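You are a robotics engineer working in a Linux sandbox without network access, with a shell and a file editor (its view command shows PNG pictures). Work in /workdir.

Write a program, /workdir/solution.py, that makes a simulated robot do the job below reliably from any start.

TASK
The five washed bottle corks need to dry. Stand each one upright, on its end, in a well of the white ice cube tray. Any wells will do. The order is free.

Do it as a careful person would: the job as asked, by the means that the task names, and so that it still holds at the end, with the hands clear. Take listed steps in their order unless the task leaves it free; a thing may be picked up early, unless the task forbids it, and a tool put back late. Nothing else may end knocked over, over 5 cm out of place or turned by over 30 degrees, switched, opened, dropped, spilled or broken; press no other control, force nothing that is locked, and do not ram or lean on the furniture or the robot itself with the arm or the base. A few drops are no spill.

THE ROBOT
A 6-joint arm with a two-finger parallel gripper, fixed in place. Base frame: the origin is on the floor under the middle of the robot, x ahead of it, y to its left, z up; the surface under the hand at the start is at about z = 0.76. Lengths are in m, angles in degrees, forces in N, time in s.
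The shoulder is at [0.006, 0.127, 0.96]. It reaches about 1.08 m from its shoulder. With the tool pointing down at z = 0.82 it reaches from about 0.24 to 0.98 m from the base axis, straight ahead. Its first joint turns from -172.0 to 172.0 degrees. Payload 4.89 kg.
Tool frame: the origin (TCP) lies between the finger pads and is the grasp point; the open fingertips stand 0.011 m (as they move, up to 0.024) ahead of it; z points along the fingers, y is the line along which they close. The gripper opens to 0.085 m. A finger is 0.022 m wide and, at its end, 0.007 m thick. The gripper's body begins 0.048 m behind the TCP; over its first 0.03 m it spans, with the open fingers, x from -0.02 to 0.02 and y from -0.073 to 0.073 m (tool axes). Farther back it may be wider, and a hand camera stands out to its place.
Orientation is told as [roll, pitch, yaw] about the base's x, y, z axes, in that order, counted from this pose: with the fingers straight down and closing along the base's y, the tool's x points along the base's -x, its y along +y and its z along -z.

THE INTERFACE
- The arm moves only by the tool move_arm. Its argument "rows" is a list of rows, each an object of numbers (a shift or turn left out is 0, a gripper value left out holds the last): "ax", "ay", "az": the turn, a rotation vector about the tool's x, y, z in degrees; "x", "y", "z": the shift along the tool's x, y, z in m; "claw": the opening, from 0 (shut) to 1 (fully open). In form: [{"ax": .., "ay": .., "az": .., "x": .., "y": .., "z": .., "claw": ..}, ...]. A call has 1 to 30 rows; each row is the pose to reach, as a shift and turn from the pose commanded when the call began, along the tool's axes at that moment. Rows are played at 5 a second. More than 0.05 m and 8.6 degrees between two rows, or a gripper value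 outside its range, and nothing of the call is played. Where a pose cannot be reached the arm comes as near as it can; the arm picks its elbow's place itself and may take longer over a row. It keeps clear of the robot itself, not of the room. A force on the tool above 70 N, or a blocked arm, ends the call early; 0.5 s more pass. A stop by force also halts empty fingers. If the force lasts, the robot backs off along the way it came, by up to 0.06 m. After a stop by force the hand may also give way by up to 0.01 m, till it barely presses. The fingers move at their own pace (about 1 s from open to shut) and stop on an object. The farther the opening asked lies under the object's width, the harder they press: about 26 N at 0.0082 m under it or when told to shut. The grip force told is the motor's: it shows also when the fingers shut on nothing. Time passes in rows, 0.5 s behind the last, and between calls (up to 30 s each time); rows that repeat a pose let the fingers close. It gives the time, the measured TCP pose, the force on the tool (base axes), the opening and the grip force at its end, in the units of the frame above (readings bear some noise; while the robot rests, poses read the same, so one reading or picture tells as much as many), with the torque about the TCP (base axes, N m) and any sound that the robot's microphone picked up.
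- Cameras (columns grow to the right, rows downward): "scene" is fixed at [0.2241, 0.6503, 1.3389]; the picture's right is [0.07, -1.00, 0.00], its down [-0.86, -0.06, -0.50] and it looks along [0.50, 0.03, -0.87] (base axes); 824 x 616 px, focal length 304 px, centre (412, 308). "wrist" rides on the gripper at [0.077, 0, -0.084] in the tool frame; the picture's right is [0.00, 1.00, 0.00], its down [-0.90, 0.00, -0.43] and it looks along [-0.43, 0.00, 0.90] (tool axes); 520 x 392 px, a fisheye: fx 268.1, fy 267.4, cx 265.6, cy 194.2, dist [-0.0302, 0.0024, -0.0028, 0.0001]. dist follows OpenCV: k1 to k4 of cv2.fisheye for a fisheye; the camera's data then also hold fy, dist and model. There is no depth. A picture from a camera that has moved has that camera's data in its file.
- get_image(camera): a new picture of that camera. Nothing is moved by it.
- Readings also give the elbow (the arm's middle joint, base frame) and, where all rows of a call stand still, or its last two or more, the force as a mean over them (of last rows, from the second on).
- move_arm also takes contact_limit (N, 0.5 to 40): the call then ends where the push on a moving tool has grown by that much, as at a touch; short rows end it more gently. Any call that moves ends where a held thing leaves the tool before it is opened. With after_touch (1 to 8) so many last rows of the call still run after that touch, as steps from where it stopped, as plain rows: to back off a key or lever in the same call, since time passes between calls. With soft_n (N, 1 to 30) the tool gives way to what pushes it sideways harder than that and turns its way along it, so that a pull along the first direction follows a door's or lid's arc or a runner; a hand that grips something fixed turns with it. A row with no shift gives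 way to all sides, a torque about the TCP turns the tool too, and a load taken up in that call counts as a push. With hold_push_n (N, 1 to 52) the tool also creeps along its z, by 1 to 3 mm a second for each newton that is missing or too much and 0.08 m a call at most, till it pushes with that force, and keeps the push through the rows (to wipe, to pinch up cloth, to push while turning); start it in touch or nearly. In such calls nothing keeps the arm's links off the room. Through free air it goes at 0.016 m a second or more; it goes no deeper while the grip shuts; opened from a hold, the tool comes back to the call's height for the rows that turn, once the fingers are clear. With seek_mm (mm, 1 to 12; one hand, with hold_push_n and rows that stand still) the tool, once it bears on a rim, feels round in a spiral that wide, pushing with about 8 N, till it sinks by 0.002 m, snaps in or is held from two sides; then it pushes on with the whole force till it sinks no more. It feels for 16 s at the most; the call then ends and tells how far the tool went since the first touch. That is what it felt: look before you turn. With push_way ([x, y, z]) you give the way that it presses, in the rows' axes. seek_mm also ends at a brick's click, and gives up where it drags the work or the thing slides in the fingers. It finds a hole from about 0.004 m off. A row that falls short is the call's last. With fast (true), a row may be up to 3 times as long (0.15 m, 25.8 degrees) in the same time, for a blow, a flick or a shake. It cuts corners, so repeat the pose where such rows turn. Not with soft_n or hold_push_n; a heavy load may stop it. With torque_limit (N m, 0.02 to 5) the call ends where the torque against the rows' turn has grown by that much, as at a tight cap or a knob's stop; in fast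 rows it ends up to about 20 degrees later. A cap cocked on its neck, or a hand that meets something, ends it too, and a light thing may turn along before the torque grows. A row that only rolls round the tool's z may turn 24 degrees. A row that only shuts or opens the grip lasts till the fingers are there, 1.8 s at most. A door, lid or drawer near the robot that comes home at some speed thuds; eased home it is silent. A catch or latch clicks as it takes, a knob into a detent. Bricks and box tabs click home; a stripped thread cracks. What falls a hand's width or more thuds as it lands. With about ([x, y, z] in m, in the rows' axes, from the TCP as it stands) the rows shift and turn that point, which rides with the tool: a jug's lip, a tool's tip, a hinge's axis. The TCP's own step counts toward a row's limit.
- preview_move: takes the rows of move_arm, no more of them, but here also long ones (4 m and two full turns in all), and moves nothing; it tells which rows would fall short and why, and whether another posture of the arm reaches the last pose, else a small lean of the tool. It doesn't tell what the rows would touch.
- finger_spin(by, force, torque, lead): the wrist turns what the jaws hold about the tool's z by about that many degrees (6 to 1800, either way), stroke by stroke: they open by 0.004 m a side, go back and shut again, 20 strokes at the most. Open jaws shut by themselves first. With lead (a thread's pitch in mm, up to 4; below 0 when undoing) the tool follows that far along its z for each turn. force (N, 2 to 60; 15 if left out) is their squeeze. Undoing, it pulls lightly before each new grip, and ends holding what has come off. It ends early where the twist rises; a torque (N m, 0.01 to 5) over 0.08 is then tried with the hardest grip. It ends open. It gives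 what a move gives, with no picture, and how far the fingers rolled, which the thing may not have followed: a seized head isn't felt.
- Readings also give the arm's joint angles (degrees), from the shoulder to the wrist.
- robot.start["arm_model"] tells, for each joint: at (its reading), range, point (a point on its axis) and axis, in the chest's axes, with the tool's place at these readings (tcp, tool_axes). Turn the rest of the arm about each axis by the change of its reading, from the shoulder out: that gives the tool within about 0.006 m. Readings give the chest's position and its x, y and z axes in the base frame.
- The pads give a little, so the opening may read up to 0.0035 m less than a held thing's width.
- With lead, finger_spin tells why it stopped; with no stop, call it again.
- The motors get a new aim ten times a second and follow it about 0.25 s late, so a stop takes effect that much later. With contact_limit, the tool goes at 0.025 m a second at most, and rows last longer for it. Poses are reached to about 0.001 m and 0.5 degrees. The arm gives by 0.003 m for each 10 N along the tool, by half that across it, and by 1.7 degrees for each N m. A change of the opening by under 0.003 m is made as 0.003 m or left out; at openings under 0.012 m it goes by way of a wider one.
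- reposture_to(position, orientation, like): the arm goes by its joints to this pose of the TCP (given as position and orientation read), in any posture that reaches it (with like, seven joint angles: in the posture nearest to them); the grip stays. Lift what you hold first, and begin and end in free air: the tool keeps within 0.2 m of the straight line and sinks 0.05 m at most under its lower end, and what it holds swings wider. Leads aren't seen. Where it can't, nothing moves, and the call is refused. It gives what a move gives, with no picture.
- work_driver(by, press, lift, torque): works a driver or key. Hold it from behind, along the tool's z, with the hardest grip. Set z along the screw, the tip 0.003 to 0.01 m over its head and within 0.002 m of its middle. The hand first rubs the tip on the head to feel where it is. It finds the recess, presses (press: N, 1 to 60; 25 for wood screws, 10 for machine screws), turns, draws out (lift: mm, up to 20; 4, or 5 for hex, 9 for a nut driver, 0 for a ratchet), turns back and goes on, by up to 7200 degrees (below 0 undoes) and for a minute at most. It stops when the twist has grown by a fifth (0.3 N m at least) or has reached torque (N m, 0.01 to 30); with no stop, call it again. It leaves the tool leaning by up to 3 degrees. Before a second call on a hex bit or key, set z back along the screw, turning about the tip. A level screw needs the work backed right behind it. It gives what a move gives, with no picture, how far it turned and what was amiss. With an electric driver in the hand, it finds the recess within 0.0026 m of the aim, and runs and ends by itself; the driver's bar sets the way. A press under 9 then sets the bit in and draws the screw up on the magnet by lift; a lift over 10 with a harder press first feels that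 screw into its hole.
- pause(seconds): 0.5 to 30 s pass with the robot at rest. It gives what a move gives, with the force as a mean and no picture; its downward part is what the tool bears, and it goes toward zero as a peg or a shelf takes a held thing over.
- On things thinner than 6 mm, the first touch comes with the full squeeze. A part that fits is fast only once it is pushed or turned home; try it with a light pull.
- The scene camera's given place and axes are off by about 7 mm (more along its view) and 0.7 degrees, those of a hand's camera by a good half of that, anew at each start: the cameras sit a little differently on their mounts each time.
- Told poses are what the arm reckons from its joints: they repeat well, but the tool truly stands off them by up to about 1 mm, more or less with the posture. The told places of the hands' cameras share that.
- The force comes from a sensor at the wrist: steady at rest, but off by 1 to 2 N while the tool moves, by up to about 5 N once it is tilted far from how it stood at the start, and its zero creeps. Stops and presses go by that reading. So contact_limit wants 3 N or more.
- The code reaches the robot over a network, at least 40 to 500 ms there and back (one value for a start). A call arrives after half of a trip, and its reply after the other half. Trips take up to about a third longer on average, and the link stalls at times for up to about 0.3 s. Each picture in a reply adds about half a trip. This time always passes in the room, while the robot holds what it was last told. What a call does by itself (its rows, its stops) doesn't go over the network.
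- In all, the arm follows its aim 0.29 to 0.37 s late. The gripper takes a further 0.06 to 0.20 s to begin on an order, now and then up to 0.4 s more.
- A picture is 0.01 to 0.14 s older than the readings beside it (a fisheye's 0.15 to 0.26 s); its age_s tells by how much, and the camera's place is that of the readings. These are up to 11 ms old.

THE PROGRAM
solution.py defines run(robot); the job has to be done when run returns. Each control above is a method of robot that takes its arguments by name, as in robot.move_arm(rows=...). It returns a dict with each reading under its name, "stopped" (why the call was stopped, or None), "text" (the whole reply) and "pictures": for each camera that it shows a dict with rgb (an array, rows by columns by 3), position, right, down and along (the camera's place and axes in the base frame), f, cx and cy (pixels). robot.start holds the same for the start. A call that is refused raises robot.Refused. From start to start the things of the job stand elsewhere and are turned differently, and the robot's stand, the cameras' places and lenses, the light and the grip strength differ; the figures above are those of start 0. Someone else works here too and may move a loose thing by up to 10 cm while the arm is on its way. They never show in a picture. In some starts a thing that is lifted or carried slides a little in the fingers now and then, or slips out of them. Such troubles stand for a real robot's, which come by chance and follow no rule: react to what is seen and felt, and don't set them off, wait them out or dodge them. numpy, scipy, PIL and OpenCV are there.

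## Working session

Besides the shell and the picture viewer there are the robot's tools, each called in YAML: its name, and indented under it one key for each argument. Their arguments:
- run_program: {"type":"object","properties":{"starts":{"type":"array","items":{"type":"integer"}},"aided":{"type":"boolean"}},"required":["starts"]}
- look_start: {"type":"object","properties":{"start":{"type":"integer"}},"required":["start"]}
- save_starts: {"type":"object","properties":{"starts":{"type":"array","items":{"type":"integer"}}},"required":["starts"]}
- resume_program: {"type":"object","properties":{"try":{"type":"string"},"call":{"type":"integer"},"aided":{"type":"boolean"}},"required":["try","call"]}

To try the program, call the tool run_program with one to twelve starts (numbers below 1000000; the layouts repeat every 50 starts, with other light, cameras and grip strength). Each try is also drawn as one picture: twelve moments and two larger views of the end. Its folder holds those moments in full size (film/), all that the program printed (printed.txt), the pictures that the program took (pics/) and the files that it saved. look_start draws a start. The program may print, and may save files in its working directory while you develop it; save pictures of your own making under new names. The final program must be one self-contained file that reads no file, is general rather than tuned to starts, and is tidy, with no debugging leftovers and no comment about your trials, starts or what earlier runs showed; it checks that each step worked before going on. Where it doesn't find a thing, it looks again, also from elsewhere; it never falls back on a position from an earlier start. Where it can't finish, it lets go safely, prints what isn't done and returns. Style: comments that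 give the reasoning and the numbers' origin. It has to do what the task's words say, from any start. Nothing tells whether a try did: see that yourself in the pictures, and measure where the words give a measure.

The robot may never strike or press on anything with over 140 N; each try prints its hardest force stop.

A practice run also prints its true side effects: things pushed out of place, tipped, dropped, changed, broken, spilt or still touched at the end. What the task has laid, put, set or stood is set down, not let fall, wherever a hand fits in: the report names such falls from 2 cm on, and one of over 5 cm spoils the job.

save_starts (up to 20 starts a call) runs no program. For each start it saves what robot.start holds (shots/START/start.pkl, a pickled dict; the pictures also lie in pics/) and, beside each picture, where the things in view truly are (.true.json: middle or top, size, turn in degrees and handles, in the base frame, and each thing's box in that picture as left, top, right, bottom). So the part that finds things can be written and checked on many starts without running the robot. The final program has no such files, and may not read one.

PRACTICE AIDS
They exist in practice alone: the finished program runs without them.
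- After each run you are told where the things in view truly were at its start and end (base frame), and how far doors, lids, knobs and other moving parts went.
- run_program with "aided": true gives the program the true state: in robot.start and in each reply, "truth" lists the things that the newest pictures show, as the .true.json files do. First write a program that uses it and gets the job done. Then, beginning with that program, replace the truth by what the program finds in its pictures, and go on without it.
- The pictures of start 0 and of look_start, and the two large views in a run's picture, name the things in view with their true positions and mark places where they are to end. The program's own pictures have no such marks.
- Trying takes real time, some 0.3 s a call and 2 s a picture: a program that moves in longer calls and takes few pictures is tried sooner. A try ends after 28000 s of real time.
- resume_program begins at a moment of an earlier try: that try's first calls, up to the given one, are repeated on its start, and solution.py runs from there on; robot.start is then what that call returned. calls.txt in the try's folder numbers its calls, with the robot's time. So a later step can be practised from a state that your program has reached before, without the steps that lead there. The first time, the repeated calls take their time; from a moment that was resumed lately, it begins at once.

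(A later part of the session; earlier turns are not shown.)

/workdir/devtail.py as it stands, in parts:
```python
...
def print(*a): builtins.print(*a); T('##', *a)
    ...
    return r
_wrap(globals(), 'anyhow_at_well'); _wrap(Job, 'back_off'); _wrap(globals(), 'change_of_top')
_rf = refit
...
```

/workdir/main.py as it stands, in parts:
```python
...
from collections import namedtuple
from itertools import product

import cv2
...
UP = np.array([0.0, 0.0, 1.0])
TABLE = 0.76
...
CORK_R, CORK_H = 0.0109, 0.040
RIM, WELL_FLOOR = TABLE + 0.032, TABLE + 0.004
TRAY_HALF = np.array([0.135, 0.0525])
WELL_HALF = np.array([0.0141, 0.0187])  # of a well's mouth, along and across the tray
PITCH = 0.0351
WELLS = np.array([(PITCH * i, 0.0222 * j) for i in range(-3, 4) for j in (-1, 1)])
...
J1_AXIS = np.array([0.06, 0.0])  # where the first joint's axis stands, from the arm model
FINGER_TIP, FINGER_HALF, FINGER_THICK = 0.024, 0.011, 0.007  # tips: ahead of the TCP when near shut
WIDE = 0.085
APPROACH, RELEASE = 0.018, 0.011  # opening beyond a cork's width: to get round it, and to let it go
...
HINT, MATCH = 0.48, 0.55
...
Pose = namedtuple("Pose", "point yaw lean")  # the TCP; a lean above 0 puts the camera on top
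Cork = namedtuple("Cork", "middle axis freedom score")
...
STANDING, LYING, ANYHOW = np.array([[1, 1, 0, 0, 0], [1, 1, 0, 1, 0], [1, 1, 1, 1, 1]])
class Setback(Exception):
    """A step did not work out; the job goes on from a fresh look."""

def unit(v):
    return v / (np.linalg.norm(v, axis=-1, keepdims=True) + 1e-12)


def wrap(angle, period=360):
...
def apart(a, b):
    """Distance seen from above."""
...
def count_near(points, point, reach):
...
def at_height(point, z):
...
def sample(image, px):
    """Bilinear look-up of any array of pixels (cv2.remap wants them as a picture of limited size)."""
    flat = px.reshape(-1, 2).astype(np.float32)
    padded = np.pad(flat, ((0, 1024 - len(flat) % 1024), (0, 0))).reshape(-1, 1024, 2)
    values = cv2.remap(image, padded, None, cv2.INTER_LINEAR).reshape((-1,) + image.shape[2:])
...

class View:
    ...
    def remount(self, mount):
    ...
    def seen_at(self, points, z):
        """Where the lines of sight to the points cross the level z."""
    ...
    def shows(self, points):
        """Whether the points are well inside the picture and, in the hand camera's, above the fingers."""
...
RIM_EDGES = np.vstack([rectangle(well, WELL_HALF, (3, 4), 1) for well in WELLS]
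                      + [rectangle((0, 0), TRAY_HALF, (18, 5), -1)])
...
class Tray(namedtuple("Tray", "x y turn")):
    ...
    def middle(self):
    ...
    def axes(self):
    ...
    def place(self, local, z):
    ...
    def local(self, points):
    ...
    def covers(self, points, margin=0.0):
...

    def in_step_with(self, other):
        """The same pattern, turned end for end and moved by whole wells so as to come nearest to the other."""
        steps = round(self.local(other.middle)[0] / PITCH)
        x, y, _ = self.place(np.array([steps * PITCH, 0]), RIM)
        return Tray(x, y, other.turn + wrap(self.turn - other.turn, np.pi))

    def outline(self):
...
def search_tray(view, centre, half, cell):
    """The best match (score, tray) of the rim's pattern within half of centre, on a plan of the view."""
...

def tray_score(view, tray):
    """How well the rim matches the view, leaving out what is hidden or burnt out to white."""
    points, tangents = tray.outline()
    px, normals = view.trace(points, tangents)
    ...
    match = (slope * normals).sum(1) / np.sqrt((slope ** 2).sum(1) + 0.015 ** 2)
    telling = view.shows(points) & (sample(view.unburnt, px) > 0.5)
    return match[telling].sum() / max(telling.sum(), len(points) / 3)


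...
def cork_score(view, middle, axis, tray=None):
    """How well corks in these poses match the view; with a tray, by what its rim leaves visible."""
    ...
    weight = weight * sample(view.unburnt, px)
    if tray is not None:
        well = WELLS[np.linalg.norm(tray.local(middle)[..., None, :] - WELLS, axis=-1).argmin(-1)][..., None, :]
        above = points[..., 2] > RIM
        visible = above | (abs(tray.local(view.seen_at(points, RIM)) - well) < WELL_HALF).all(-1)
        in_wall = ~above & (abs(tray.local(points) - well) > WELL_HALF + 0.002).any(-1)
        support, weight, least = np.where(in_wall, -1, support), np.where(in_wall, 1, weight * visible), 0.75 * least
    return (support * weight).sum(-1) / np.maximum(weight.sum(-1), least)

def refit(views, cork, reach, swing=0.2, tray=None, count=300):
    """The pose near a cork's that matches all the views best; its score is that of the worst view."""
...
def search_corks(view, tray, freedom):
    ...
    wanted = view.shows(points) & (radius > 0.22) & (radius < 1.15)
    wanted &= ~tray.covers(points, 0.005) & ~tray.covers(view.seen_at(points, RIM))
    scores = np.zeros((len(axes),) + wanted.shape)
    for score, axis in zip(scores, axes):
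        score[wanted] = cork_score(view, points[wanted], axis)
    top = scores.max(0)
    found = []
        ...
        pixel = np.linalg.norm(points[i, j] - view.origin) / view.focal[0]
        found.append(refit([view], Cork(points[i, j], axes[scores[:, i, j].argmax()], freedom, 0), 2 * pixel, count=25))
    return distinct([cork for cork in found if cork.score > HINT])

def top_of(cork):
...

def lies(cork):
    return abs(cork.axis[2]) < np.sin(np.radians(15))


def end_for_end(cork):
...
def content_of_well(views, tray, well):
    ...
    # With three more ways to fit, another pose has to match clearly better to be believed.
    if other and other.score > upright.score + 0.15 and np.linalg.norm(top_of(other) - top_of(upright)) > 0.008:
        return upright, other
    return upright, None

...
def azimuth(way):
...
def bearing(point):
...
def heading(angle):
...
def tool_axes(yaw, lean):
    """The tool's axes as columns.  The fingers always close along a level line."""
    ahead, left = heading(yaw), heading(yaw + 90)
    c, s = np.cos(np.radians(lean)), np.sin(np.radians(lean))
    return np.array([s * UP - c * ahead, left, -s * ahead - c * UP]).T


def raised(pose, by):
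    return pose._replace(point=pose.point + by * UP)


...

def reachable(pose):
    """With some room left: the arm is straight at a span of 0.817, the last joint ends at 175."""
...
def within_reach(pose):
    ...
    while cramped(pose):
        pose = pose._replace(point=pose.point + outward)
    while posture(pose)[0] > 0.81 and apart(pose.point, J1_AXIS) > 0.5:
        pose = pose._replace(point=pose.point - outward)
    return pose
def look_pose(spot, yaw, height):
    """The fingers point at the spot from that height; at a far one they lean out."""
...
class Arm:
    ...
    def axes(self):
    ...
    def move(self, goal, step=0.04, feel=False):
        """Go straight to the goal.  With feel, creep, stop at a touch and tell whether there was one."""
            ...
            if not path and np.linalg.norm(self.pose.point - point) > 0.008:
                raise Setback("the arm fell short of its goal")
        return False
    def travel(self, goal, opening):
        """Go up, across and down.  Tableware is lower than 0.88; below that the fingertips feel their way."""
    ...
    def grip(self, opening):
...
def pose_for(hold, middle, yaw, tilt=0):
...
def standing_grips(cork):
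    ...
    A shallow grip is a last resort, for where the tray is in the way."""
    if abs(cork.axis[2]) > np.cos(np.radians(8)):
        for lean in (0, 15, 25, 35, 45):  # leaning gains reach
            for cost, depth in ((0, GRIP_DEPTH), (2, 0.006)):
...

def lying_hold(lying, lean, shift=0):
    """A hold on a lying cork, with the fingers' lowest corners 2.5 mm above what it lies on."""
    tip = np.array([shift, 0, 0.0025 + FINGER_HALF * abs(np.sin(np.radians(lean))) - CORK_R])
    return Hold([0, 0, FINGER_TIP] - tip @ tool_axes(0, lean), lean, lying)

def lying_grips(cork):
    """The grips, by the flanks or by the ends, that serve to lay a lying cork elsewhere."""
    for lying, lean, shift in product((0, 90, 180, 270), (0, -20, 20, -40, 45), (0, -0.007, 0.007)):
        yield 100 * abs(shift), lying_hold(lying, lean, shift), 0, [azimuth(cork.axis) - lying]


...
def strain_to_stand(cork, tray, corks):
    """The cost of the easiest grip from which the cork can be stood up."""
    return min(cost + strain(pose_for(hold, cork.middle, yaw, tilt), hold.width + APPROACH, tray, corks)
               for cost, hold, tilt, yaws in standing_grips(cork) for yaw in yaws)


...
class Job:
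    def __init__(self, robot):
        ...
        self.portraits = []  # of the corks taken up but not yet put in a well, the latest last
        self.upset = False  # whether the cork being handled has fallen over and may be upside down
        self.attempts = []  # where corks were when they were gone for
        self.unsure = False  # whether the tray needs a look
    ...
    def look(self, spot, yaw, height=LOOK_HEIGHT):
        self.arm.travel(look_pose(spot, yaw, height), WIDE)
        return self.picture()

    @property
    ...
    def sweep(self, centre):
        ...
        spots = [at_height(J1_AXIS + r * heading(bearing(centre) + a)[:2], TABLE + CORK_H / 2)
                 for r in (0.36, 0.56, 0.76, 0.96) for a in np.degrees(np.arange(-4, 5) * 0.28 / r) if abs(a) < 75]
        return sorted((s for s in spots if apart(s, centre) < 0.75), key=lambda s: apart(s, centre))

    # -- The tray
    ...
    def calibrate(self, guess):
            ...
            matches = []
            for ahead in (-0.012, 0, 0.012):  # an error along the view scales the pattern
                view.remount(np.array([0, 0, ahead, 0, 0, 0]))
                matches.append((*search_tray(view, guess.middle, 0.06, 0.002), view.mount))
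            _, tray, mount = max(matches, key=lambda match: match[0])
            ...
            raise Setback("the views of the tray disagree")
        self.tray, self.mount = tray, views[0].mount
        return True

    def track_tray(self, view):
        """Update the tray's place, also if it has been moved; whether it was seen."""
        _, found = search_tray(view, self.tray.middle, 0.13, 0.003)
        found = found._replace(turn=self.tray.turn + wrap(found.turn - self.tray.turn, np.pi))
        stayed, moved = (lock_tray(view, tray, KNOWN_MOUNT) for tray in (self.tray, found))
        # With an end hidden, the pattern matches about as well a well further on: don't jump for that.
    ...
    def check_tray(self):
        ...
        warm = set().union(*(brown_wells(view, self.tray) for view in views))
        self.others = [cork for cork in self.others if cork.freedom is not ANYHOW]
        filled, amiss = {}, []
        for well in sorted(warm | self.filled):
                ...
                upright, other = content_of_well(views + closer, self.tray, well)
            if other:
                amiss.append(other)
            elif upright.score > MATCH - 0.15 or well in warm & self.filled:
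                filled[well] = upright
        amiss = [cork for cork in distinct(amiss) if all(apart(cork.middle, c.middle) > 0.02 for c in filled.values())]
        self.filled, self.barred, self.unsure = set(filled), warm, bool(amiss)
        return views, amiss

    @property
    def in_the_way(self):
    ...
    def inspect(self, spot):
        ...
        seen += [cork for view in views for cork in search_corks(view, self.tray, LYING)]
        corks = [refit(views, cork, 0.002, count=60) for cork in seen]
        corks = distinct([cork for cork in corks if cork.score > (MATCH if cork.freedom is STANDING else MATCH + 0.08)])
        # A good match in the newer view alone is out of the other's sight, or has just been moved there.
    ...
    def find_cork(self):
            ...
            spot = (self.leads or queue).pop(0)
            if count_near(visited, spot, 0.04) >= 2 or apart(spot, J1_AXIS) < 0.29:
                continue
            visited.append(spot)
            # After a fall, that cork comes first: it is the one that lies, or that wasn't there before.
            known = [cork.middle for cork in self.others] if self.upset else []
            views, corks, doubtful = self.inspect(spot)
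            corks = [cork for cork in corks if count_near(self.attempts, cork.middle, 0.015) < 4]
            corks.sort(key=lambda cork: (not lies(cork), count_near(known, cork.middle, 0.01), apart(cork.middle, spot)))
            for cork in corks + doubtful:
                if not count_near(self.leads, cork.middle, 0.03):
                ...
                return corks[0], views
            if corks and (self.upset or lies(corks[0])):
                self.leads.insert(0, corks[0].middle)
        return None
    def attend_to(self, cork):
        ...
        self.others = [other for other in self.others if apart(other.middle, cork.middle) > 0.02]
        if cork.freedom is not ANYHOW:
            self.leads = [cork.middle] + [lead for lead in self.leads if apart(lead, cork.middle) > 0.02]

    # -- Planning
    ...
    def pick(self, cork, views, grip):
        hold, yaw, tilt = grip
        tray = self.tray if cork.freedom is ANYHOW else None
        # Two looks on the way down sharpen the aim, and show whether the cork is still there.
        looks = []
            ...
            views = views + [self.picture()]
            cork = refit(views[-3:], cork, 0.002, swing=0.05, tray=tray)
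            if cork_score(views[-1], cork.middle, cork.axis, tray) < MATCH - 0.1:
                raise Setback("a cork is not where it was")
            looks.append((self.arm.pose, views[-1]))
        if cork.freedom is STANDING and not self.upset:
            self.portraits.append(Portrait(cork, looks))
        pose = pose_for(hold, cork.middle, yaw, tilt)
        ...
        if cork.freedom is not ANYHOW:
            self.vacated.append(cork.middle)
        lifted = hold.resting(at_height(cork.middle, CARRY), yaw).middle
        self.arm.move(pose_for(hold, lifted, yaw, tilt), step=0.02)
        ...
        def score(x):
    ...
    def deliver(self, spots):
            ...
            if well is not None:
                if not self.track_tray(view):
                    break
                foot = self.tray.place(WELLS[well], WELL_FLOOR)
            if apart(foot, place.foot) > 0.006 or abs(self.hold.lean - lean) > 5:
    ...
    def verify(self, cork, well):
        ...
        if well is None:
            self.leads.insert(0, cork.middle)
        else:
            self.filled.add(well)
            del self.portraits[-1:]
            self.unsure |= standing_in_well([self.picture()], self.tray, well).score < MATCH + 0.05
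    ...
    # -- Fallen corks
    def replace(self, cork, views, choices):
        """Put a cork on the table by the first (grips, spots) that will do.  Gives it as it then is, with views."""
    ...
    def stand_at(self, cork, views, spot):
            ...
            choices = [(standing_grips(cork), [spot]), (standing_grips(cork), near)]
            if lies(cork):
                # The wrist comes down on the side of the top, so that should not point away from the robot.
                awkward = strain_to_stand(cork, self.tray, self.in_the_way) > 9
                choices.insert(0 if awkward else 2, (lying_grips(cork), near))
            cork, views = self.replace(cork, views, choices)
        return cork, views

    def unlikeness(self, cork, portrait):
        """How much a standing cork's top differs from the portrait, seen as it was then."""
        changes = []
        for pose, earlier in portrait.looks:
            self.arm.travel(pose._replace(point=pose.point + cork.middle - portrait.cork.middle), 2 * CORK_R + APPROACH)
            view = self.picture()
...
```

View /workdir/my/a.png

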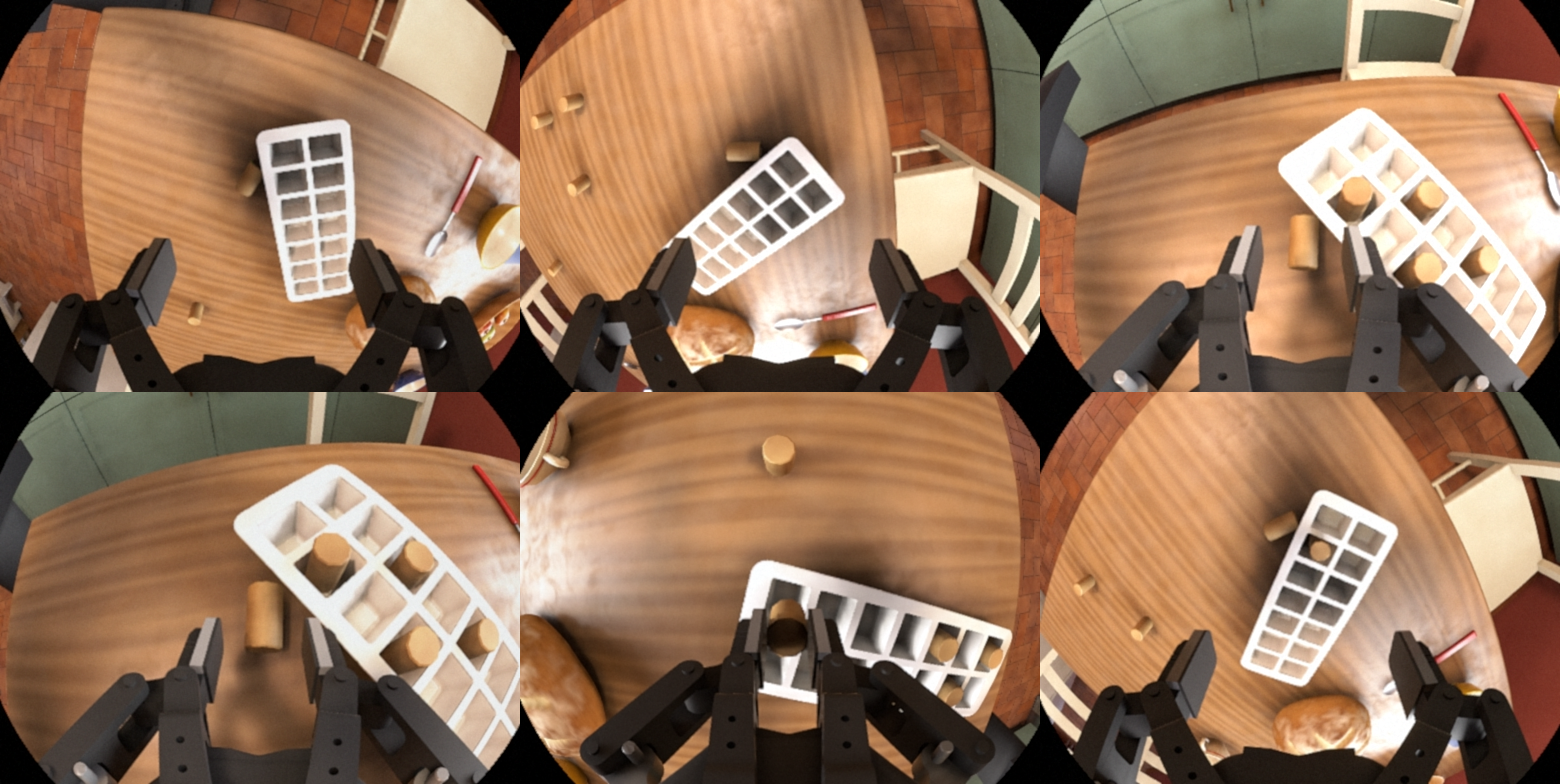

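```bash
cd /workdir && ls runs/019_start36/film | head -20; python - <<'EOF'
from PIL import Image
im=Image.open('runs/019_start36/film.png'); print(im.size)
EOF
```

```text
00_0s.png
01_80s.png
02_145s.png
03_310s.png
04_612s.png
05_842s.png
06_1113s.png
07_1313s.png
08_1673s.png
09_2185s.png
10_2381s.png
11_2622s.png
(1280, 1000)
```

View /workdir/runs/019_start36/film.png

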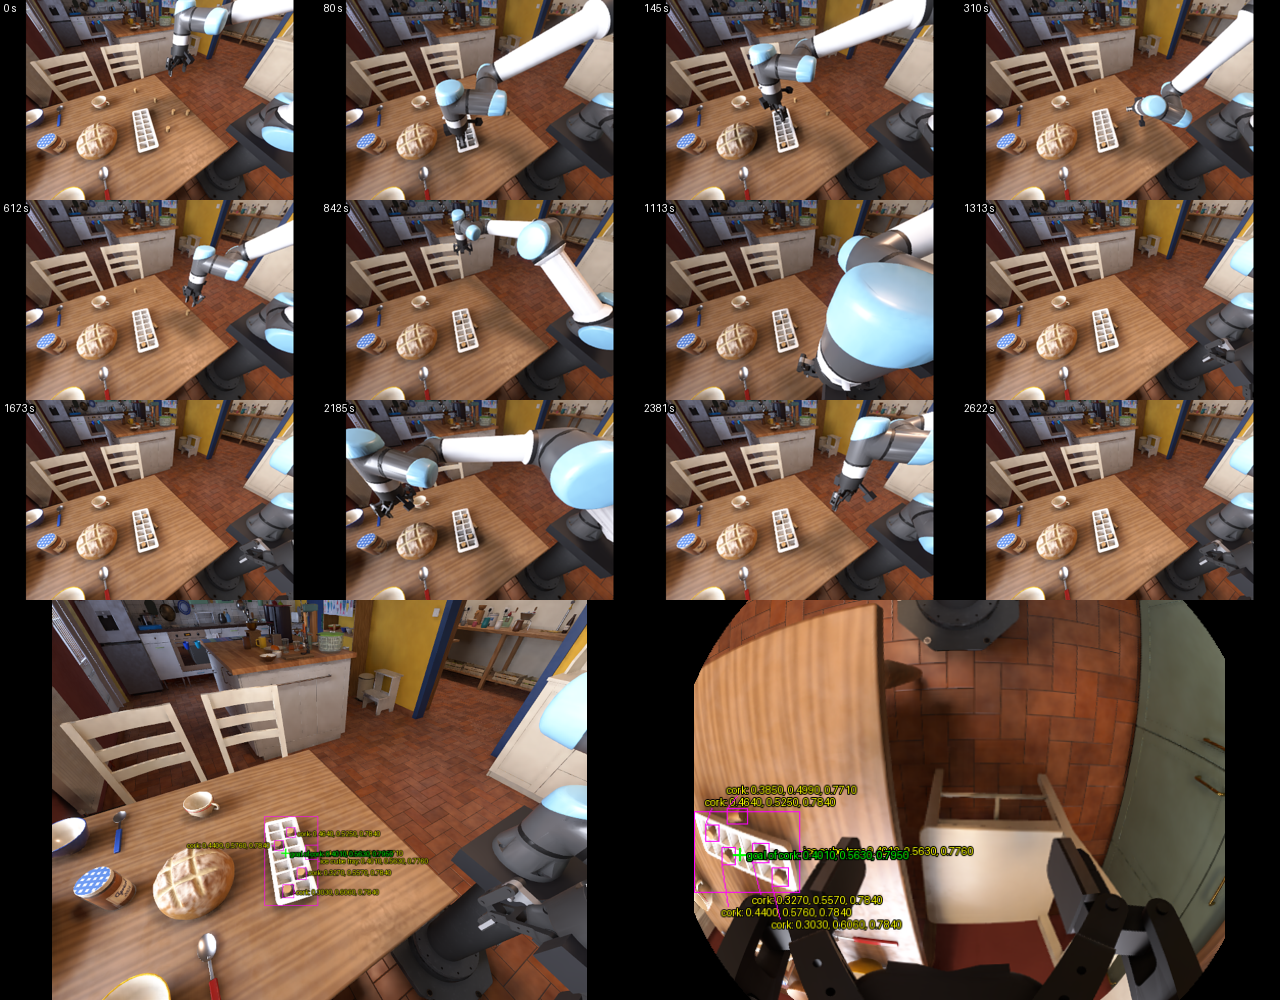

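```bash
cd /workdir && cat > exp4.py <<'EOF'

def run(robot):
    a = Arm(robot)
    def T(name): return [k for k in a.reading['truth'] if name in k['name']]
    def tray():
        t = T('tray')[0]; return Tray(*t['centre'][:2], np.radians(t['yaw']))
    tr = tray(); K = [np.array(k['centre']) for k in T('cork')]
    k = min(K, key=lambda k: apart(k, np.array([.33, .45]))); yaw = bearing(k)
    def now(k): return min((np.array(q['centre']) for q in T('cork')), key=lambda q: apart(q, k))
    h = lying_hold(180, 50)
    a.travel(raised(pose_for(h, k, yaw, -90), .08), .04); robot.get_image(camera='wrist'); k = now(k)
    a.move(pose_for(h, k, yaw, -90), step=.01); a.grip(0); a.move(pose_for(h, k + .02 * UP, yaw, -90))
    along = np.degrees(tr.turn); side = np.sign(tr.local(k)[1])
    spot = tr.place(np.array([0.0, side * .09]), TABLE)
    yaw = along if abs(wrap(along - bearing(spot))) > 90 else along + 180
    a.move(pose_for(h, at_height(spot, .8), yaw)); a.move(pose_for(h, at_height(spot, TABLE + .0115), yaw), step=.005); a.grip(.04); a.move(raised(a.pose, .08))
    k = now(spot); print('laid', tr.local(k))
    # side view
    out = azimuth(side * tr.axes[1])
    a.travel(Pose(tr.place(np.array([.06, side * .10]), .80), out, -38), WIDE); robot.get_image(camera='wrist')
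    a.move(raised(a.pose, .1))
    g = lying_hold(90, 0, 0.0)
    for d in (.072, .064, .058, .052, .046):
        p = Pose(tr.place(np.array([0, side * (d + .0225)]), TABLE + .004 + FINGER_TIP), out, 0)
        if d == .072:
            q = Pose(tr.place(np.array([0, side * .13]), TABLE + .004 + FINGER_TIP), out, 0); a.travel(raised(q, .08), .012); a.move(q, step=.01)
        a.move(p, step=.002); a.reading = robot.get_image(camera='scene') if False else a.reading
        r = robot.get_image(camera='wrist'); tt = r['truth']
        t = [x for x in tt if 'tray' in x['name']][0]; t2 = Tray(*t['centre'][:2], np.radians(t['yaw']))
        c = min((np.array(x['centre']) for x in tt if x['name'] == 'cork'), key=lambda q: apart(q, k))
        print(d, t2.local(c), tr.local(t2.middle), c[2], a.reading['ft_force'])
    a.move(raised(a.pose, .1))
EOF
cat main.py exp4.py > solution.py
```

```text
(no output)
```

run_program:
  starts: [36]
  aided: true

```text
start 36: the program ran to its end; ended at 100 s after 33 calls; force stops 0; side effects: cork tipped; picture: runs/020_start36/film.png
truly, at the start (base frame, m): cork middle [0.75, 0.484, 0.78], turned 81.0 degrees; ice cube tray middle [0.401, 0.563, 0.776], turned -13.0 degrees; cork middle [0.572, 0.396, 0.78], turned 38.0 degrees; cork middle [0.361, 0.269, 0.78], turned -78.0 degrees; cork middle [0.412, 0.348, 0.78], turned -103.0 degrees; cork middle [0.324, 0.447, 0.78], turned 0.0 degrees
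truly, at the end (base frame, m): cork middle [0.75, 0.484, 0.78], turned 81.0 degrees; ice cube tray middle [0.4, 0.575, 0.776], turned -10.0 degrees; cork middle [0.572, 0.396, 0.78], turned 38.0 degrees; cork middle [0.361, 0.269, 0.78], turned -78.0 degrees; cork middle [0.412, 0.348, 0.78], turned -103.0 degrees; cork middle [0.391, 0.518, 0.771], turned 78.0 degrees; round loaf middle [0.45, 0.8, 0.812], turned -90.0 degrees; spoon middle [0.22, 0.81, 0.764], turned 0.0 degrees; cider cup middle [0.723, 0.741, 0.789], turned -127.0 degrees
laid [ 8.33404322e-05 -8.92692167e-02]
0.072 [-0.00053297 -0.08335896] [-0.00344883  0.01049312] 0.771 [-0.2, 0.2, -0.6]
0.064 [-0.00012618 -0.07414839] [-0.00344883  0.01049312] 0.771 [-1.0, 0.0, 0.1]
0.058 [ 0.00080154 -0.06789225] [-0.00344883  0.01049312] 0.771 [-0.5, -0.7, -0.5]
0.052 [ 0.00091811 -0.06279456] [-0.00344883  0.01049312] 0.771 [-0.3, 0.1, -0.6]
0.046 [ 0.00103468 -0.05769688] [-0.00367378  0.01146749] 0.771 [-1.0, -0.4, -0.3]
```

```bash
cd /workdir && python - <<'EOF'
from runpics import *; from mont import mont
P=pics('020_start36'); print(len(P))
mont([P[2]['rgb'],P[7]['rgb']],2,'my/a.png',1.5)
EOF
```

```text
7
```

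View /workdir/my/a.png

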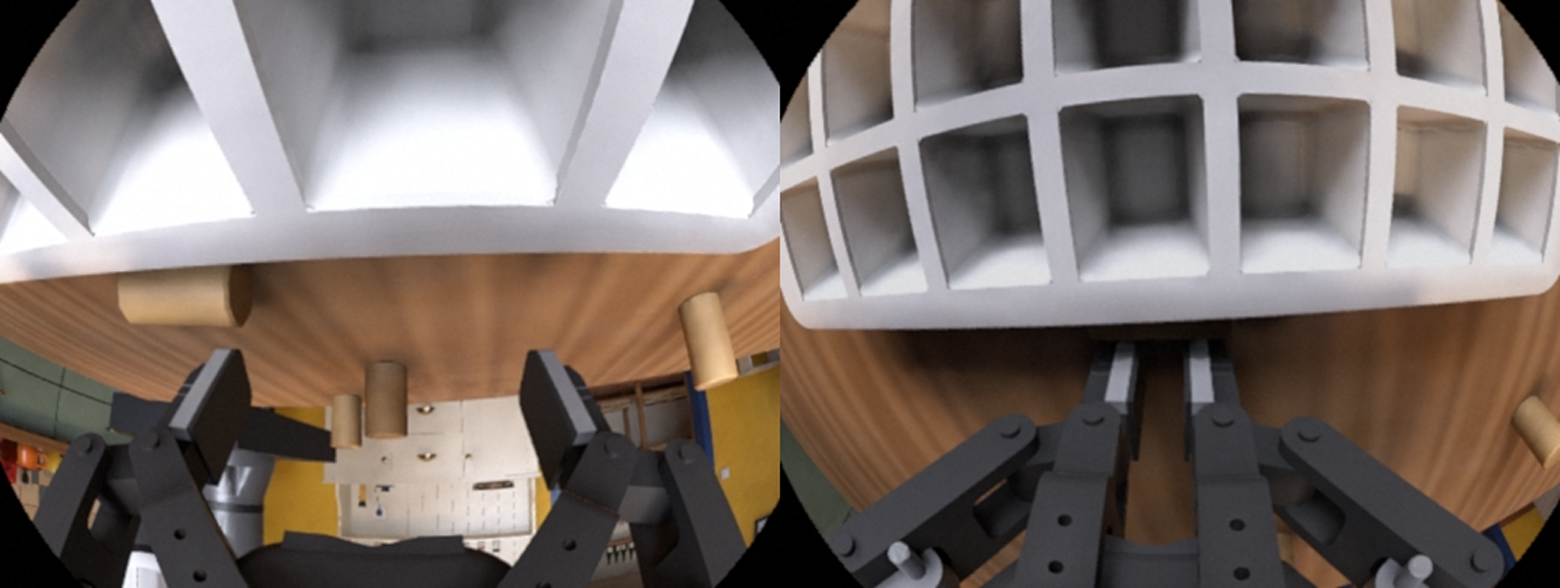

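```bash
cd /workdir && python - <<'EOF'
s = open('main.py').read()
def rep(a, b):
    global s
    assert s.count(a) == 1, (s.count(a), a)
    s = s.replace(a, b)

# --- tray score
rep('''def tray_score(view, tray):
    """How well the rim matches the view, leaving out what is hidden or burnt out to white."""
''', '''def rim_matches(view, tray):
    """How well each point of the rim matches the view, leaving out what is hidden or burnt out to white."""
''')
rep('''    telling = view.shows(points) & (sample(view.unburnt, px) > 0.5)
    return match[telling].sum() / max(telling.sum(), len(points) / 3)
''', '''    return match[view.shows(points) & (sample(view.unburnt, px) > 0.5)]


def tray_score(view, tray):
    matches = rim_matches(view, tray)
    return matches.sum() / max(len(matches), len(RIM_EDGES) / 3)
''')
rep('''                if not self.track_tray(view):
                    break
''', '''                # From a leaning hand, the fingers may hide nearly all of the tray.
                if not self.track_tray(view) and len(rim_matches(view, self.tray)) > len(RIM_EDGES) / 5:
                    break
''')
rep('''        self.tray, self.mount = tray, views[0].mount
''', '''        self.tray, self.mount = tray.turned_like(self.tray or tray), views[0].mount
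''')
rep('''    def in_step_with(self, other):
        """The same pattern, turned end for end and moved by whole wells so as to come nearest to the other."""
        steps = round(self.local(other.middle)[0] / PITCH)
        x, y, _ = self.place(np.array([steps * PITCH, 0]), RIM)
        return Tray(x, y, other.turn + wrap(self.turn - other.turn, np.pi))
''', '''    def turned_like(self, other):
        """The same tray, turned end for end if that numbers its wells like the other's."""
        return self._replace(turn=other.turn + wrap(self.turn - other.turn, np.pi))

    def in_step_with(self, other):
        """The same pattern, moved by whole wells so as to come nearest to the other."""
        steps = round(self.local(other.middle)[0] / PITCH)
        x, y, _ = self.place(np.array([steps * PITCH, 0]), RIM)
        return Tray(x, y, self.turn).turned_like(other)
''')
rep('''        _, found = search_tray(view, self.tray.middle, 0.13, 0.003)
        found = found._replace(turn=self.tray.turn + wrap(found.turn - self.tray.turn, np.pi))
''', '''        found = search_tray(view, self.tray.middle, 0.13, 0.003)[1].turned_like(self.tray)
''')

# --- occlusion beside the tray
rep('''    if tray is not None:
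        well = WELLS[np.linalg.norm(tray.local(middle)[..., None, :] - WELLS, axis=-1).argmin(-1)][..., None, :]
        above = points[..., 2] > RIM
        visible = above | (abs(tray.local(view.seen_at(points, RIM)) - well) < WELL_HALF).all(-1)
        in_wall = ~above & (abs(tray.local(points) - well) > WELL_HALF + 0.002).any(-1)
        support, weight, least = np.where(in_wall, -1, support), np.where(in_wall, 1, weight * visible), 0.75 * least
''', '''    if tray is not None and tray.covers(middle, 0.04).any():
        well = WELLS[np.linalg.norm(tray.local(middle)[..., None, :] - WELLS, axis=-1).argmin(-1)][..., None, :]
        above, inside, crossing = points[..., 2] > RIM, tray.covers(middle)[..., None], view.seen_at(points, RIM)
        through_mouth = (abs(tray.local(crossing) - well) < WELL_HALF).all(-1)
        visible = above | np.where(inside, through_mouth, ~tray.covers(crossing, 0.001))
        in_wall = inside & ~above & (abs(tray.local(points) - well) > WELL_HALF + 0.002).any(-1)
        support, weight, least = np.where(in_wall, -1, support), np.where(in_wall, 1, weight * visible), 0.75 * least
''')
rep('''    wanted &= ~tray.covers(points, 0.005) & ~tray.covers(view.seen_at(points, RIM))
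''', '''    wanted &= ~tray.covers(points, 0.003)
''')
rep('''        score[wanted] = cork_score(view, points[wanted], axis)
''', '''        score[wanted & ~beside] = cork_score(view, points[wanted & ~beside], axis)
        score[wanted & beside] = cork_score(view, points[wanted & beside], axis, tray)
''')
rep('''    scores = np.zeros((len(axes),) + wanted.shape)
''', '''    beside = tray.covers(points, 0.04)
    scores = np.zeros((len(axes),) + wanted.shape)
''')
rep('''        found.append(refit([view], Cork(points[i, j], axes[scores[:, i, j].argmax()], freedom, 0), 2 * pixel, count=25))
''', '''        cork = Cork(points[i, j], axes[scores[:, i, j].argmax()], freedom, 0)
        found.append(refit([view], cork, 2 * pixel, tray=tray, count=25))
''')
rep('''    flat = px.reshape(-1, 2).astype(np.float32)
''', '''    flat = px.reshape(-1, 2).astype(np.float32)
''')
rep('''        corks = [refit(views, cork, 0.002, count=60) for cork in seen]
''', '''        corks = [refit(views, cork, 0.002, tray=self.tray, count=60) for cork in seen]
''')
rep('''        tray = self.tray if cork.freedom is ANYHOW else None
''', '')
rep('''swing=0.05, tray=tray)
            if cork_score(views[-1], cork.middle, cork.axis, tray) < MATCH - 0.1:''',
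    '''swing=0.05, tray=self.tray)
            if cork_score(views[-1], cork.middle, cork.axis, self.tray) < MATCH - 0.1:''')
rep('''        if cork.freedom is STANDING and not self.upset:
''', '''        if cork.freedom is STANDING and self.upset is None and not self.tray.covers(cork.middle):
''')
rep('''        if cork.freedom is not ANYHOW:
            self.vacated.append(cork.middle)
''', '''        self.vacated.append(cork.middle)
''')
rep('''        if cork.freedom is not ANYHOW:
            self.leads = [cork.middle] + [lead for lead in self.leads if apart(lead, cork.middle) > 0.02]
''', '''        self.leads = [cork.middle] + [lead for lead in self.leads if apart(lead, cork.middle) > 0.02]
''')
rep('''        self.others = [cork for cork in self.others if cork.freedom is not ANYHOW]
''', '''        self.others = [cork for cork in self.others if not self.tray.covers(cork.middle)]
''')

# --- leaning in a well; corks that fell in
rep('''    if other and other.score > upright.score + 0.15 and np.linalg.norm(top_of(other) - top_of(upright)) > 0.008:
        return upright, other
''', '''    if other and other.score > upright.score + 0.15:
        if tilt_of(other) > 15 or np.linalg.norm(top_of(other) - top_of(upright)) > 0.008:
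            return upright, other
''')
rep('''def lies(cork):
    return abs(cork.axis[2]) < np.sin(np.radians(15))
''', '''def tilt_of(cork):
    return np.degrees(np.arccos(min(1, abs(cork.axis[2]))))


def lies(cork):
    return tilt_of(cork) > 75
''')
rep('''    if abs(cork.axis[2]) > np.cos(np.radians(8)):
''', '''    if tilt_of(cork) < 8:
''')
rep('''            if other:
                amiss.append(other)
            elif upright.score > MATCH - 0.15 or well in warm & self.filled:
                filled[well] = upright
''', '''            if other:
                amiss.append(other)
            elif well in self.filled and (upright.score > MATCH - 0.15 or well in warm):
                filled[well] = upright
            elif upright.score > MATCH and count_near(self.attempts, upright.middle, 0.015) > 1:
                filled[well] = upright
            elif upright.score > MATCH - 0.15:
                amiss.append(upright)  # it fell in, and was not felt to stand on the floor
''')

# --- grips
rep('''def lying_hold(lying, lean, shift=0):
    """A hold on a lying cork, with the fingers' lowest corners 2.5 mm above what it lies on."""
    tip = np.array([shift, 0, 0.0025 + FINGER_HALF * abs(np.sin(np.radians(lean))) - CORK_R])
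''', '''def lying_hold(lying, lean, shift=0, floor=-CORK_R):
    """A hold on a lying cork, with the fingers' lowest corners 2.5 mm above a floor (counted from its axis)."""
    tip = np.array([shift, 0, floor + 0.0025 + FINGER_HALF * abs(np.sin(np.radians(lean)))])
''')
rep('''    for lying, lean, shift in product((0, 90, 180, 270), (0, -20, 20, -40, 45), (0, -0.007, 0.007)):
        yield 100 * abs(shift), lying_hold(lying, lean, shift), 0, [azimuth(cork.axis) - lying]
''', '''    floor = -CORK_R if cork.freedom is LYING else max(-CORK_R, RIM - cork.middle[2])
    # Of one that is sunk in a well's mouth, the ends alone offer a hold.
    ways = (0, 90, 180, 270) if floor < -0.005 else (90, 270)
    for lying, lean, shift in product(ways, (0, -20, 20, -40, 45), (0, -0.007, 0.007)):
        yield 100 * abs(shift), lying_hold(lying, lean, shift, floor), 0, [azimuth(cork.axis) - lying]
''')
rep('''    return min(cost + strain(pose_for(hold, cork.middle, yaw, tilt), hold.width + APPROACH, tray, corks)
               for cost, hold, tilt, yaws in standing_grips(cork) for yaw in yaws)
''', '''    return min((cost + strain(pose_for(hold, cork.middle, yaw, tilt), hold.width + APPROACH, tray, corks)
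                for cost, hold, tilt, yaws in standing_grips(cork) for yaw in yaws), default=np.inf)
''')

# --- looking
rep('''        self.arm.travel(look_pose(spot, yaw, height), WIDE)
        return self.picture()
''', '''        with suppress(FellShort):  # a picture from nearby serves as well
            self.arm.travel(look_pose(spot, yaw, height), WIDE)
        return self.picture()
''')
rep('from itertools import product\n', 'from contextlib import suppress\nfrom itertools import product\n')
rep('''def unit(v):''', '''class FellShort(Setback):
    """The arm could not get to where it was sent."""


def unit(v):''')
rep('raise Setback("the arm fell short of its goal")', 'raise FellShort("the arm fell short of its goal")')
rep('''                 for r in (0.36, 0.56, 0.76, 0.96) for a in np.degrees(np.arange(-4, 5) * 0.28 / r) if abs(a) < 75]
        return sorted((s for s in spots if apart(s, centre) < 0.75), key=lambda s: apart(s, centre))
''', '''                 for r in (0.39, 0.58, 0.77, 0.96) for a in np.degrees(np.arange(-4, 5) * 0.28 / r) if abs(a) < 75]
        return sorted((s for s in spots if apart(s, centre) < 0.75 and ahead(s)), key=lambda s: apart(s, centre))
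''')
rep('''def reachable(pose):''', '''def ahead(point):
    """Beside the robot its body is in the arm's way, and from ahead the camera sees that far anyway."""
    return abs(bearing(point)) < 85 and apart(point, J1_AXIS) > 0.29


def reachable(pose):''')
rep('''    ahead, left = heading(yaw), heading(yaw + 90)
    c, s = np.cos(np.radians(lean)), np.sin(np.radians(lean))
    return np.array([s * UP - c * ahead, left, -s * ahead - c * UP]).T
''', '''    forth, left = heading(yaw), heading(yaw + 90)
    c, s = np.cos(np.radians(lean)), np.sin(np.radians(lean))
    return np.array([s * UP - c * forth, left, -s * forth - c * UP]).T
''')
rep('''            for ahead in (-0.012, 0, 0.012):  # an error along the view scales the pattern
                view.remount(np.array([0, 0, ahead, 0, 0, 0]))
''', '''            for nearer in (-0.012, 0, 0.012):  # an error along the view scales the pattern
                view.remount(np.array([0, 0, nearer, 0, 0, 0]))
''')
rep('''>= 2 or apart(spot, J1_AXIS) < 0.29:''', '''>= 2 or not ahead(spot):''')
rep('''            # After a fall, that cork comes first: it is the one that lies, or that wasn't there before.
            known = [cork.middle for cork in self.others] if self.upset else []
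''', '')
rep('''            corks = [cork for cork in corks if count_near(self.attempts, cork.middle, 0.015) < 4]
            corks.sort(key=lambda cork: (not lies(cork), count_near(known, cork.middle, 0.01), apart(cork.middle, spot)))
''', '''            # A fallen cork comes first; one that has defeated the hand again and again waits for the rest.
            corks = [cork for cork in corks if count_near(self.attempts, cork.middle, 0.015) < 3]
            corks.sort(key=lambda cork: (cork.freedom is STANDING, apart(cork.middle, spot)))
''')
rep('''            if corks and (self.upset or lies(corks[0])):
''', '''            if corks and corks[0].freedom is not STANDING:
''')

# --- which cork may be upside down
rep('''        self.upset = False  # whether the cork being handled has fallen over and may be upside down
''', '''        self.upset = None  # where the cork is that has fallen over and may be upside down, if any
''')
rep('''            self.leads.insert(0, cork.middle)
        else:
''', '''            self.leads.insert(0, cork.middle)
            self.upset = None if self.upset is None else cork.middle
        else:
''')
rep('''        if lies(cork):
            cork = min(cork, end_for_end(cork), key=lambda way: strain_to_stand(way, self.tray, self.in_the_way))
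            self.upset = True
        elif cork.axis[2] < 0:
            cork = end_for_end(cork)
        # Either end is better than none: after many setbacks, a cork is just stood up.
        if self.upset and self.portraits and self.setbacks < 8:
            cork, views = self.restore(cork, views, self.portraits[-1])
        self.upset = False
''', '''        if cork.freedom is LYING and self.tray.covers(cork.middle, 0.029):
            self.draw_out(cork)
            return True
        if lies(cork):
            cork = min(cork, end_for_end(cork), key=lambda way: strain_to_stand(way, self.tray, self.in_the_way))
            self.upset = cork.middle
        elif cork.axis[2] < 0:
            cork = end_for_end(cork)
        # Either end is better than none: after many setbacks, a cork is just stood up.
        if self.upset is not None and apart(self.upset, cork.middle) < 0.015 and self.portraits and self.setbacks < 8:
            cork, views = self.restore(cork, views, self.portraits[-1])
        self.upset = None
''')
rep('''    def replace(self, cork, views, choices):''', '''    def draw_out(self, cork):
        """A cork can roll 6 mm under the tray's rim.  Fingers closing along that side catch it at any angle."""
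        local = self.tray.local(cork.middle)
        side = np.argmax(abs(local) - TRAY_HALF)
        outward, gap = np.sign(local[side]) * self.tray.axes[side], abs(local[side]) - TRAY_HALF[side]
        pinch, draw = cork.middle + max(0, FINGER_HALF + 0.003 - gap) * outward, (0.04 - gap) * outward
        opening = np.hypot(CORK_H, 2 * CORK_R) + APPROACH

        def cost(pose):
            return sum(strain(p, opening, self.tray, self.in_the_way) for p in (pose, shifted(pose, draw)))

        pose = min((pose_for(lying_hold(90, lean), pinch, azimuth(outward) + turn)
                    for lean in (0, -20, 20, -40, 45) for turn in (0, 180)), key=cost)
        if cost(pose) == np.inf:
            raise Setback("the hand cannot get at a cork beside the tray")
        self.arm.travel(raised(pose, 0.025), opening)
        if self.arm.move(pose, feel=True):
            raise Setback("the fingers touched something beside a cork")
        self.arm.grip(CORK_R)
        self.arm.move(shifted(pose, draw + 0.002 * UP), feel=True)
        self.arm.grip(opening)
        self.let_go()
        self.leads[0] = cork.middle + draw

    def replace(self, cork, views, choices):''')
rep('''def raised(pose, by):
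    return pose._replace(point=pose.point + by * UP)
''', '''def shifted(pose, by):
    return pose._replace(point=pose.point + by)


def raised(pose, by):
    return shifted(pose, by * UP)
''')
rep('pose = pose._replace(point=pose.point + outward)', 'pose = shifted(pose, outward)')
rep('pose = pose._replace(point=pose.point - outward)', 'pose = shifted(pose, -outward)')
rep('pose._replace(point=pose.point + cork.middle - portrait.cork.middle)', 'shifted(pose, cork.middle - portrait.cork.middle)')
open('main.py', 'w').write(s)
EOF
sed -i "s/_wrap(Job, 'back_off')/_wrap(Job, 'back_off'); _wrap(Job, 'draw_out')/" devtail.py; cat v2.py; ls runs | tr '\n' ' '
```

```text
from main import *
import main, runpics as rp, re, sys, glob, pickle
from multiprocessing import Pool
def do(run):
    P=rp.pics(run); T=rp.truths(run); m=rp.mount(run); out=[]; tray=None
    for l in open(f'runs/{run}/trace.txt'):
        if l.startswith(('track_tray','calibrate')) and 'True' in l:
            tray=Tray(*map(float,re.findall(r"'\((.*?)\)'",l)[0].split(',')))
        if l.startswith('inspect'):
            ns=[int(n) for n in re.findall(r'V(\d+)',l)[:2]]
            vs=[View(P[n],m) for n in ns]
            seen=[c for v in vs for c in search_corks(v,tray,LYING)]
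            cs=distinct([refit(vs,c,0.002,count=60) for c in seen])
            for c in cs:
                tr=[t for t in T[ns[1]] if t[0]=='c']
                near=min(tr,key=lambda t:apart(t[1],c.middle)) if tr else None
                d=apart(near[1],c.middle) if near else 9
                lab='L' if d<0.008 and 60<near[2]<120 else 's' if d<0.03 else 'F'
                out.append((run,ns,lab,c.middle,[float(cork_score(v,c.middle,c.axis)) for v in vs],[bool(v.shows(c.middle)) for v in vs]))
    return out
if __name__=='__main__':
    runs=[r.split('/')[-1] for a in sys.argv[1:] for r in sorted(glob.glob(f'runs/{a}'))]
    R=sum(Pool(4).map(do,runs),[])
    for lab in 'LsF':
        X=sorted([r for r in R if r[2]==lab],key=lambda r:min(r[4])*(1 if lab=='L' else -1))
        print(lab,len(X))
        for r in X[:14]: print('  ',r[0],r[1],np.round(r[3],3),np.round(r[4],2),r[5])
003_start0 004_start0 005_start1 005_start2 005_start3 005_start4 005_start5 005_start7 006_start10 006_start11 006_start12 006_start13 006_start14 006_start15 006_start16 006_start17 006_start2 006_start6 006_start8 006_start9 007_start11 007_start12 007_start22 007_start29 007_start36 007_start6 008_start0 008_start29 009_start0 009_start29 010_start10 010_start17 010_start19 010_start25 010_start29 010_start34 010_start39 010_start7 011_start0 011_start10 011_start16 011_start17 011_start34 011_start39 011_start6 011_start7 012_start17 012_start25 012_start34 012_start39 013_start0 013_start25 014_start0 014_start25 015_start0 015_start25 016_start29 016_start34 016_start36 016_start39 017_start10 017_start25 017_start29 017_start36 018_start29 019_start1 019_start2 019_start29 019_start3 019_start36 019_start4 020_start36 
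```

```bash
cd /workdir && sed -i 's/refit(vs,c,0.002,count=60)/refit(vs,c,0.002,tray=tray,count=60)/; s/cork_score(v,c.middle,c.axis))/cork_score(v,c.middle,c.axis,tray))/; s/for r in X\[:14\]: print(.*/for r in X[:16]: print("  ",r[0],r[1],np.round(r[3],3),np.round(r[4],2),[int(x) for x in r[5]])/' v2.py && nproc && time OMP_NUM_THREADS=1 python v2.py '019_*' '016_start29' '016_start34' '010_start39'
```

```text
2
Still running in the background as job /tmp/bash_jobs.1000/81de8a7d75af (pid 5254).
```

```bash
cat /tmp/bash_jobs.1000/81de8a7d75af/stdout /tmp/bash_jobs.1000/81de8a7d75af/stderr
```

```text
2
L 116
   019_start36 [304, 305] [0.384 0.499 0.771] [ 0.77 -0.1 ] [1, 0]
   019_start1 [16, 17] [0.314 0.527 0.771] [0.   0.77] [0, 1]
   019_start1 [30, 31] [0.314 0.527 0.771] [0.   0.72] [0, 1]
   019_start36 [91, 92] [0.384 0.501 0.771] [0.  0.8] [0, 1]
   019_start36 [116, 117] [0.384 0.501 0.771] [0.   0.83] [0, 1]
   019_start36 [126, 127] [0.384 0.5   0.771] [0.   0.79] [0, 1]
   019_start36 [143, 144] [0.385 0.5   0.771] [0.   0.73] [0, 1]
   019_start36 [170, 171] [0.385 0.5   0.771] [0.   0.77] [0, 1]
   019_start36 [211, 212] [0.385 0.501 0.771] [0.   0.79] [0, 1]
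   019_start36 [230, 231] [0.385 0.5   0.771] [0.   0.74] [0, 0]
   019_start36 [265, 266] [0.383 0.501 0.771] [0.   0.81] [0, 1]
   019_start36 [294, 295] [0.385 0.5   0.771] [0.   0.78] [0, 1]
   019_start36 [296, 297] [0.383 0.5   0.771] [0.75 0.  ] [0, 0]
   019_start36 [360, 361] [0.384 0.501 0.771] [0.   0.82] [0, 1]
   019_start36 [370, 371] [0.384 0.502 0.771] [0.   0.79] [0, 1]
   019_start36 [387, 388] [0.385 0.499 0.771] [0.   0.75] [0, 1]
s 196
   016_start29 [72, 73] [0.481 0.43  0.771] [0.7  0.77] [0, 1]
   016_start34 [74, 75] [0.538 0.435 0.771] [0.63 0.63] [1, 1]
   019_start29 [113, 114] [0.683 0.587 0.771] [0.61 0.65] [0, 0]
   019_start1 [22, 23] [0.322 0.55  0.771] [0.59 0.65] [1, 1]
   016_start29 [36, 37] [0.659 0.578 0.771] [0.59 0.62] [1, 0]
   016_start34 [33, 34] [0.538 0.434 0.771] [0.59 0.63] [1, 1]
   016_start34 [44, 45] [0.537 0.434 0.771] [0.57 0.64] [1, 1]
   016_start34 [49, 50] [0.536 0.433 0.771] [0.57 0.64] [1, 1]
   019_start3 [36, 37] [0.756 0.65  0.771] [0.57 0.66] [0, 1]
   019_start1 [50, 51] [0.313 0.547 0.771] [0.56 0.58] [0, 1]
   016_start29 [47, 48] [0.657 0.581 0.771] [0.56 0.58] [1, 0]
   019_start29 [53, 54] [0.671 0.584 0.771] [0.57 0.54] [1, 0]
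   019_start1 [46, 47] [0.326 0.549 0.771] [0.56 0.53] [1, 1]
   019_start1 [22, 23] [0.595 0.5   0.771] [0.51 0.61] [0, 0]
   019_start3 [15, 16] [0.791 0.334 0.771] [0.59 0.5 ] [0, 1]
   016_start29 [131, 132] [0.677 0.599 0.771] [0.59 0.5 ] [1, 1]
F 8099
   010_start39 [61, 62] [0.541 0.713 0.771] [0.64 0.67] [0, 1]
   016_start29 [145, 146] [0.315 0.636 0.771] [0.65 0.63] [1, 1]
   019_start36 [389, 390] [0.072 0.68  0.771] [0.61 0.63] [1, 1]
   019_start29 [80, 81] [0.435 0.25  0.771] [0.61 0.65] [1, 1]
   019_start29 [80, 81] [0.264 0.293 0.771] [0.64 0.6 ] [1, 1]
   019_start29 [80, 81] [0.102 0.292 0.771] [0.65 0.6 ] [1, 1]
   019_start29 [80, 81] [0.418 0.294 0.771] [0.67 0.6 ] [1, 1]
   019_start29 [113, 114] [0.564 0.294 0.771] [0.59 0.6 ] [1, 1]
   019_start2 [14, 15] [0.547 0.378 0.771] [0.59 0.63] [0, 1]
   019_start29 [95, 96] [0.447 0.802 0.771] [0.59 0.59] [0, 1]
   019_start36 [232, 233] [0.071 0.681 0.771] [0.66 0.58] [1, 1]
   019_start29 [111, 112] [0.417 0.295 0.771] [0.59 0.58] [0, 1]
   019_start36 [277, 278] [0.388 0.205 0.771] [0.58 0.64] [1, 0]
   019_start29 [27, 28] [0.479 0.444 0.771] [0.58 0.57] [1, 1]
   019_start29 [80, 81] [0.445 0.295 0.771] [0.66 0.57] [0, 1]
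   019_start29 [8, 9] [0.472 0.297 0.771] [0.64 0.57] [0, 1]

real	11m48.105s
user	15m26.301s
sys	1m16.466s
```

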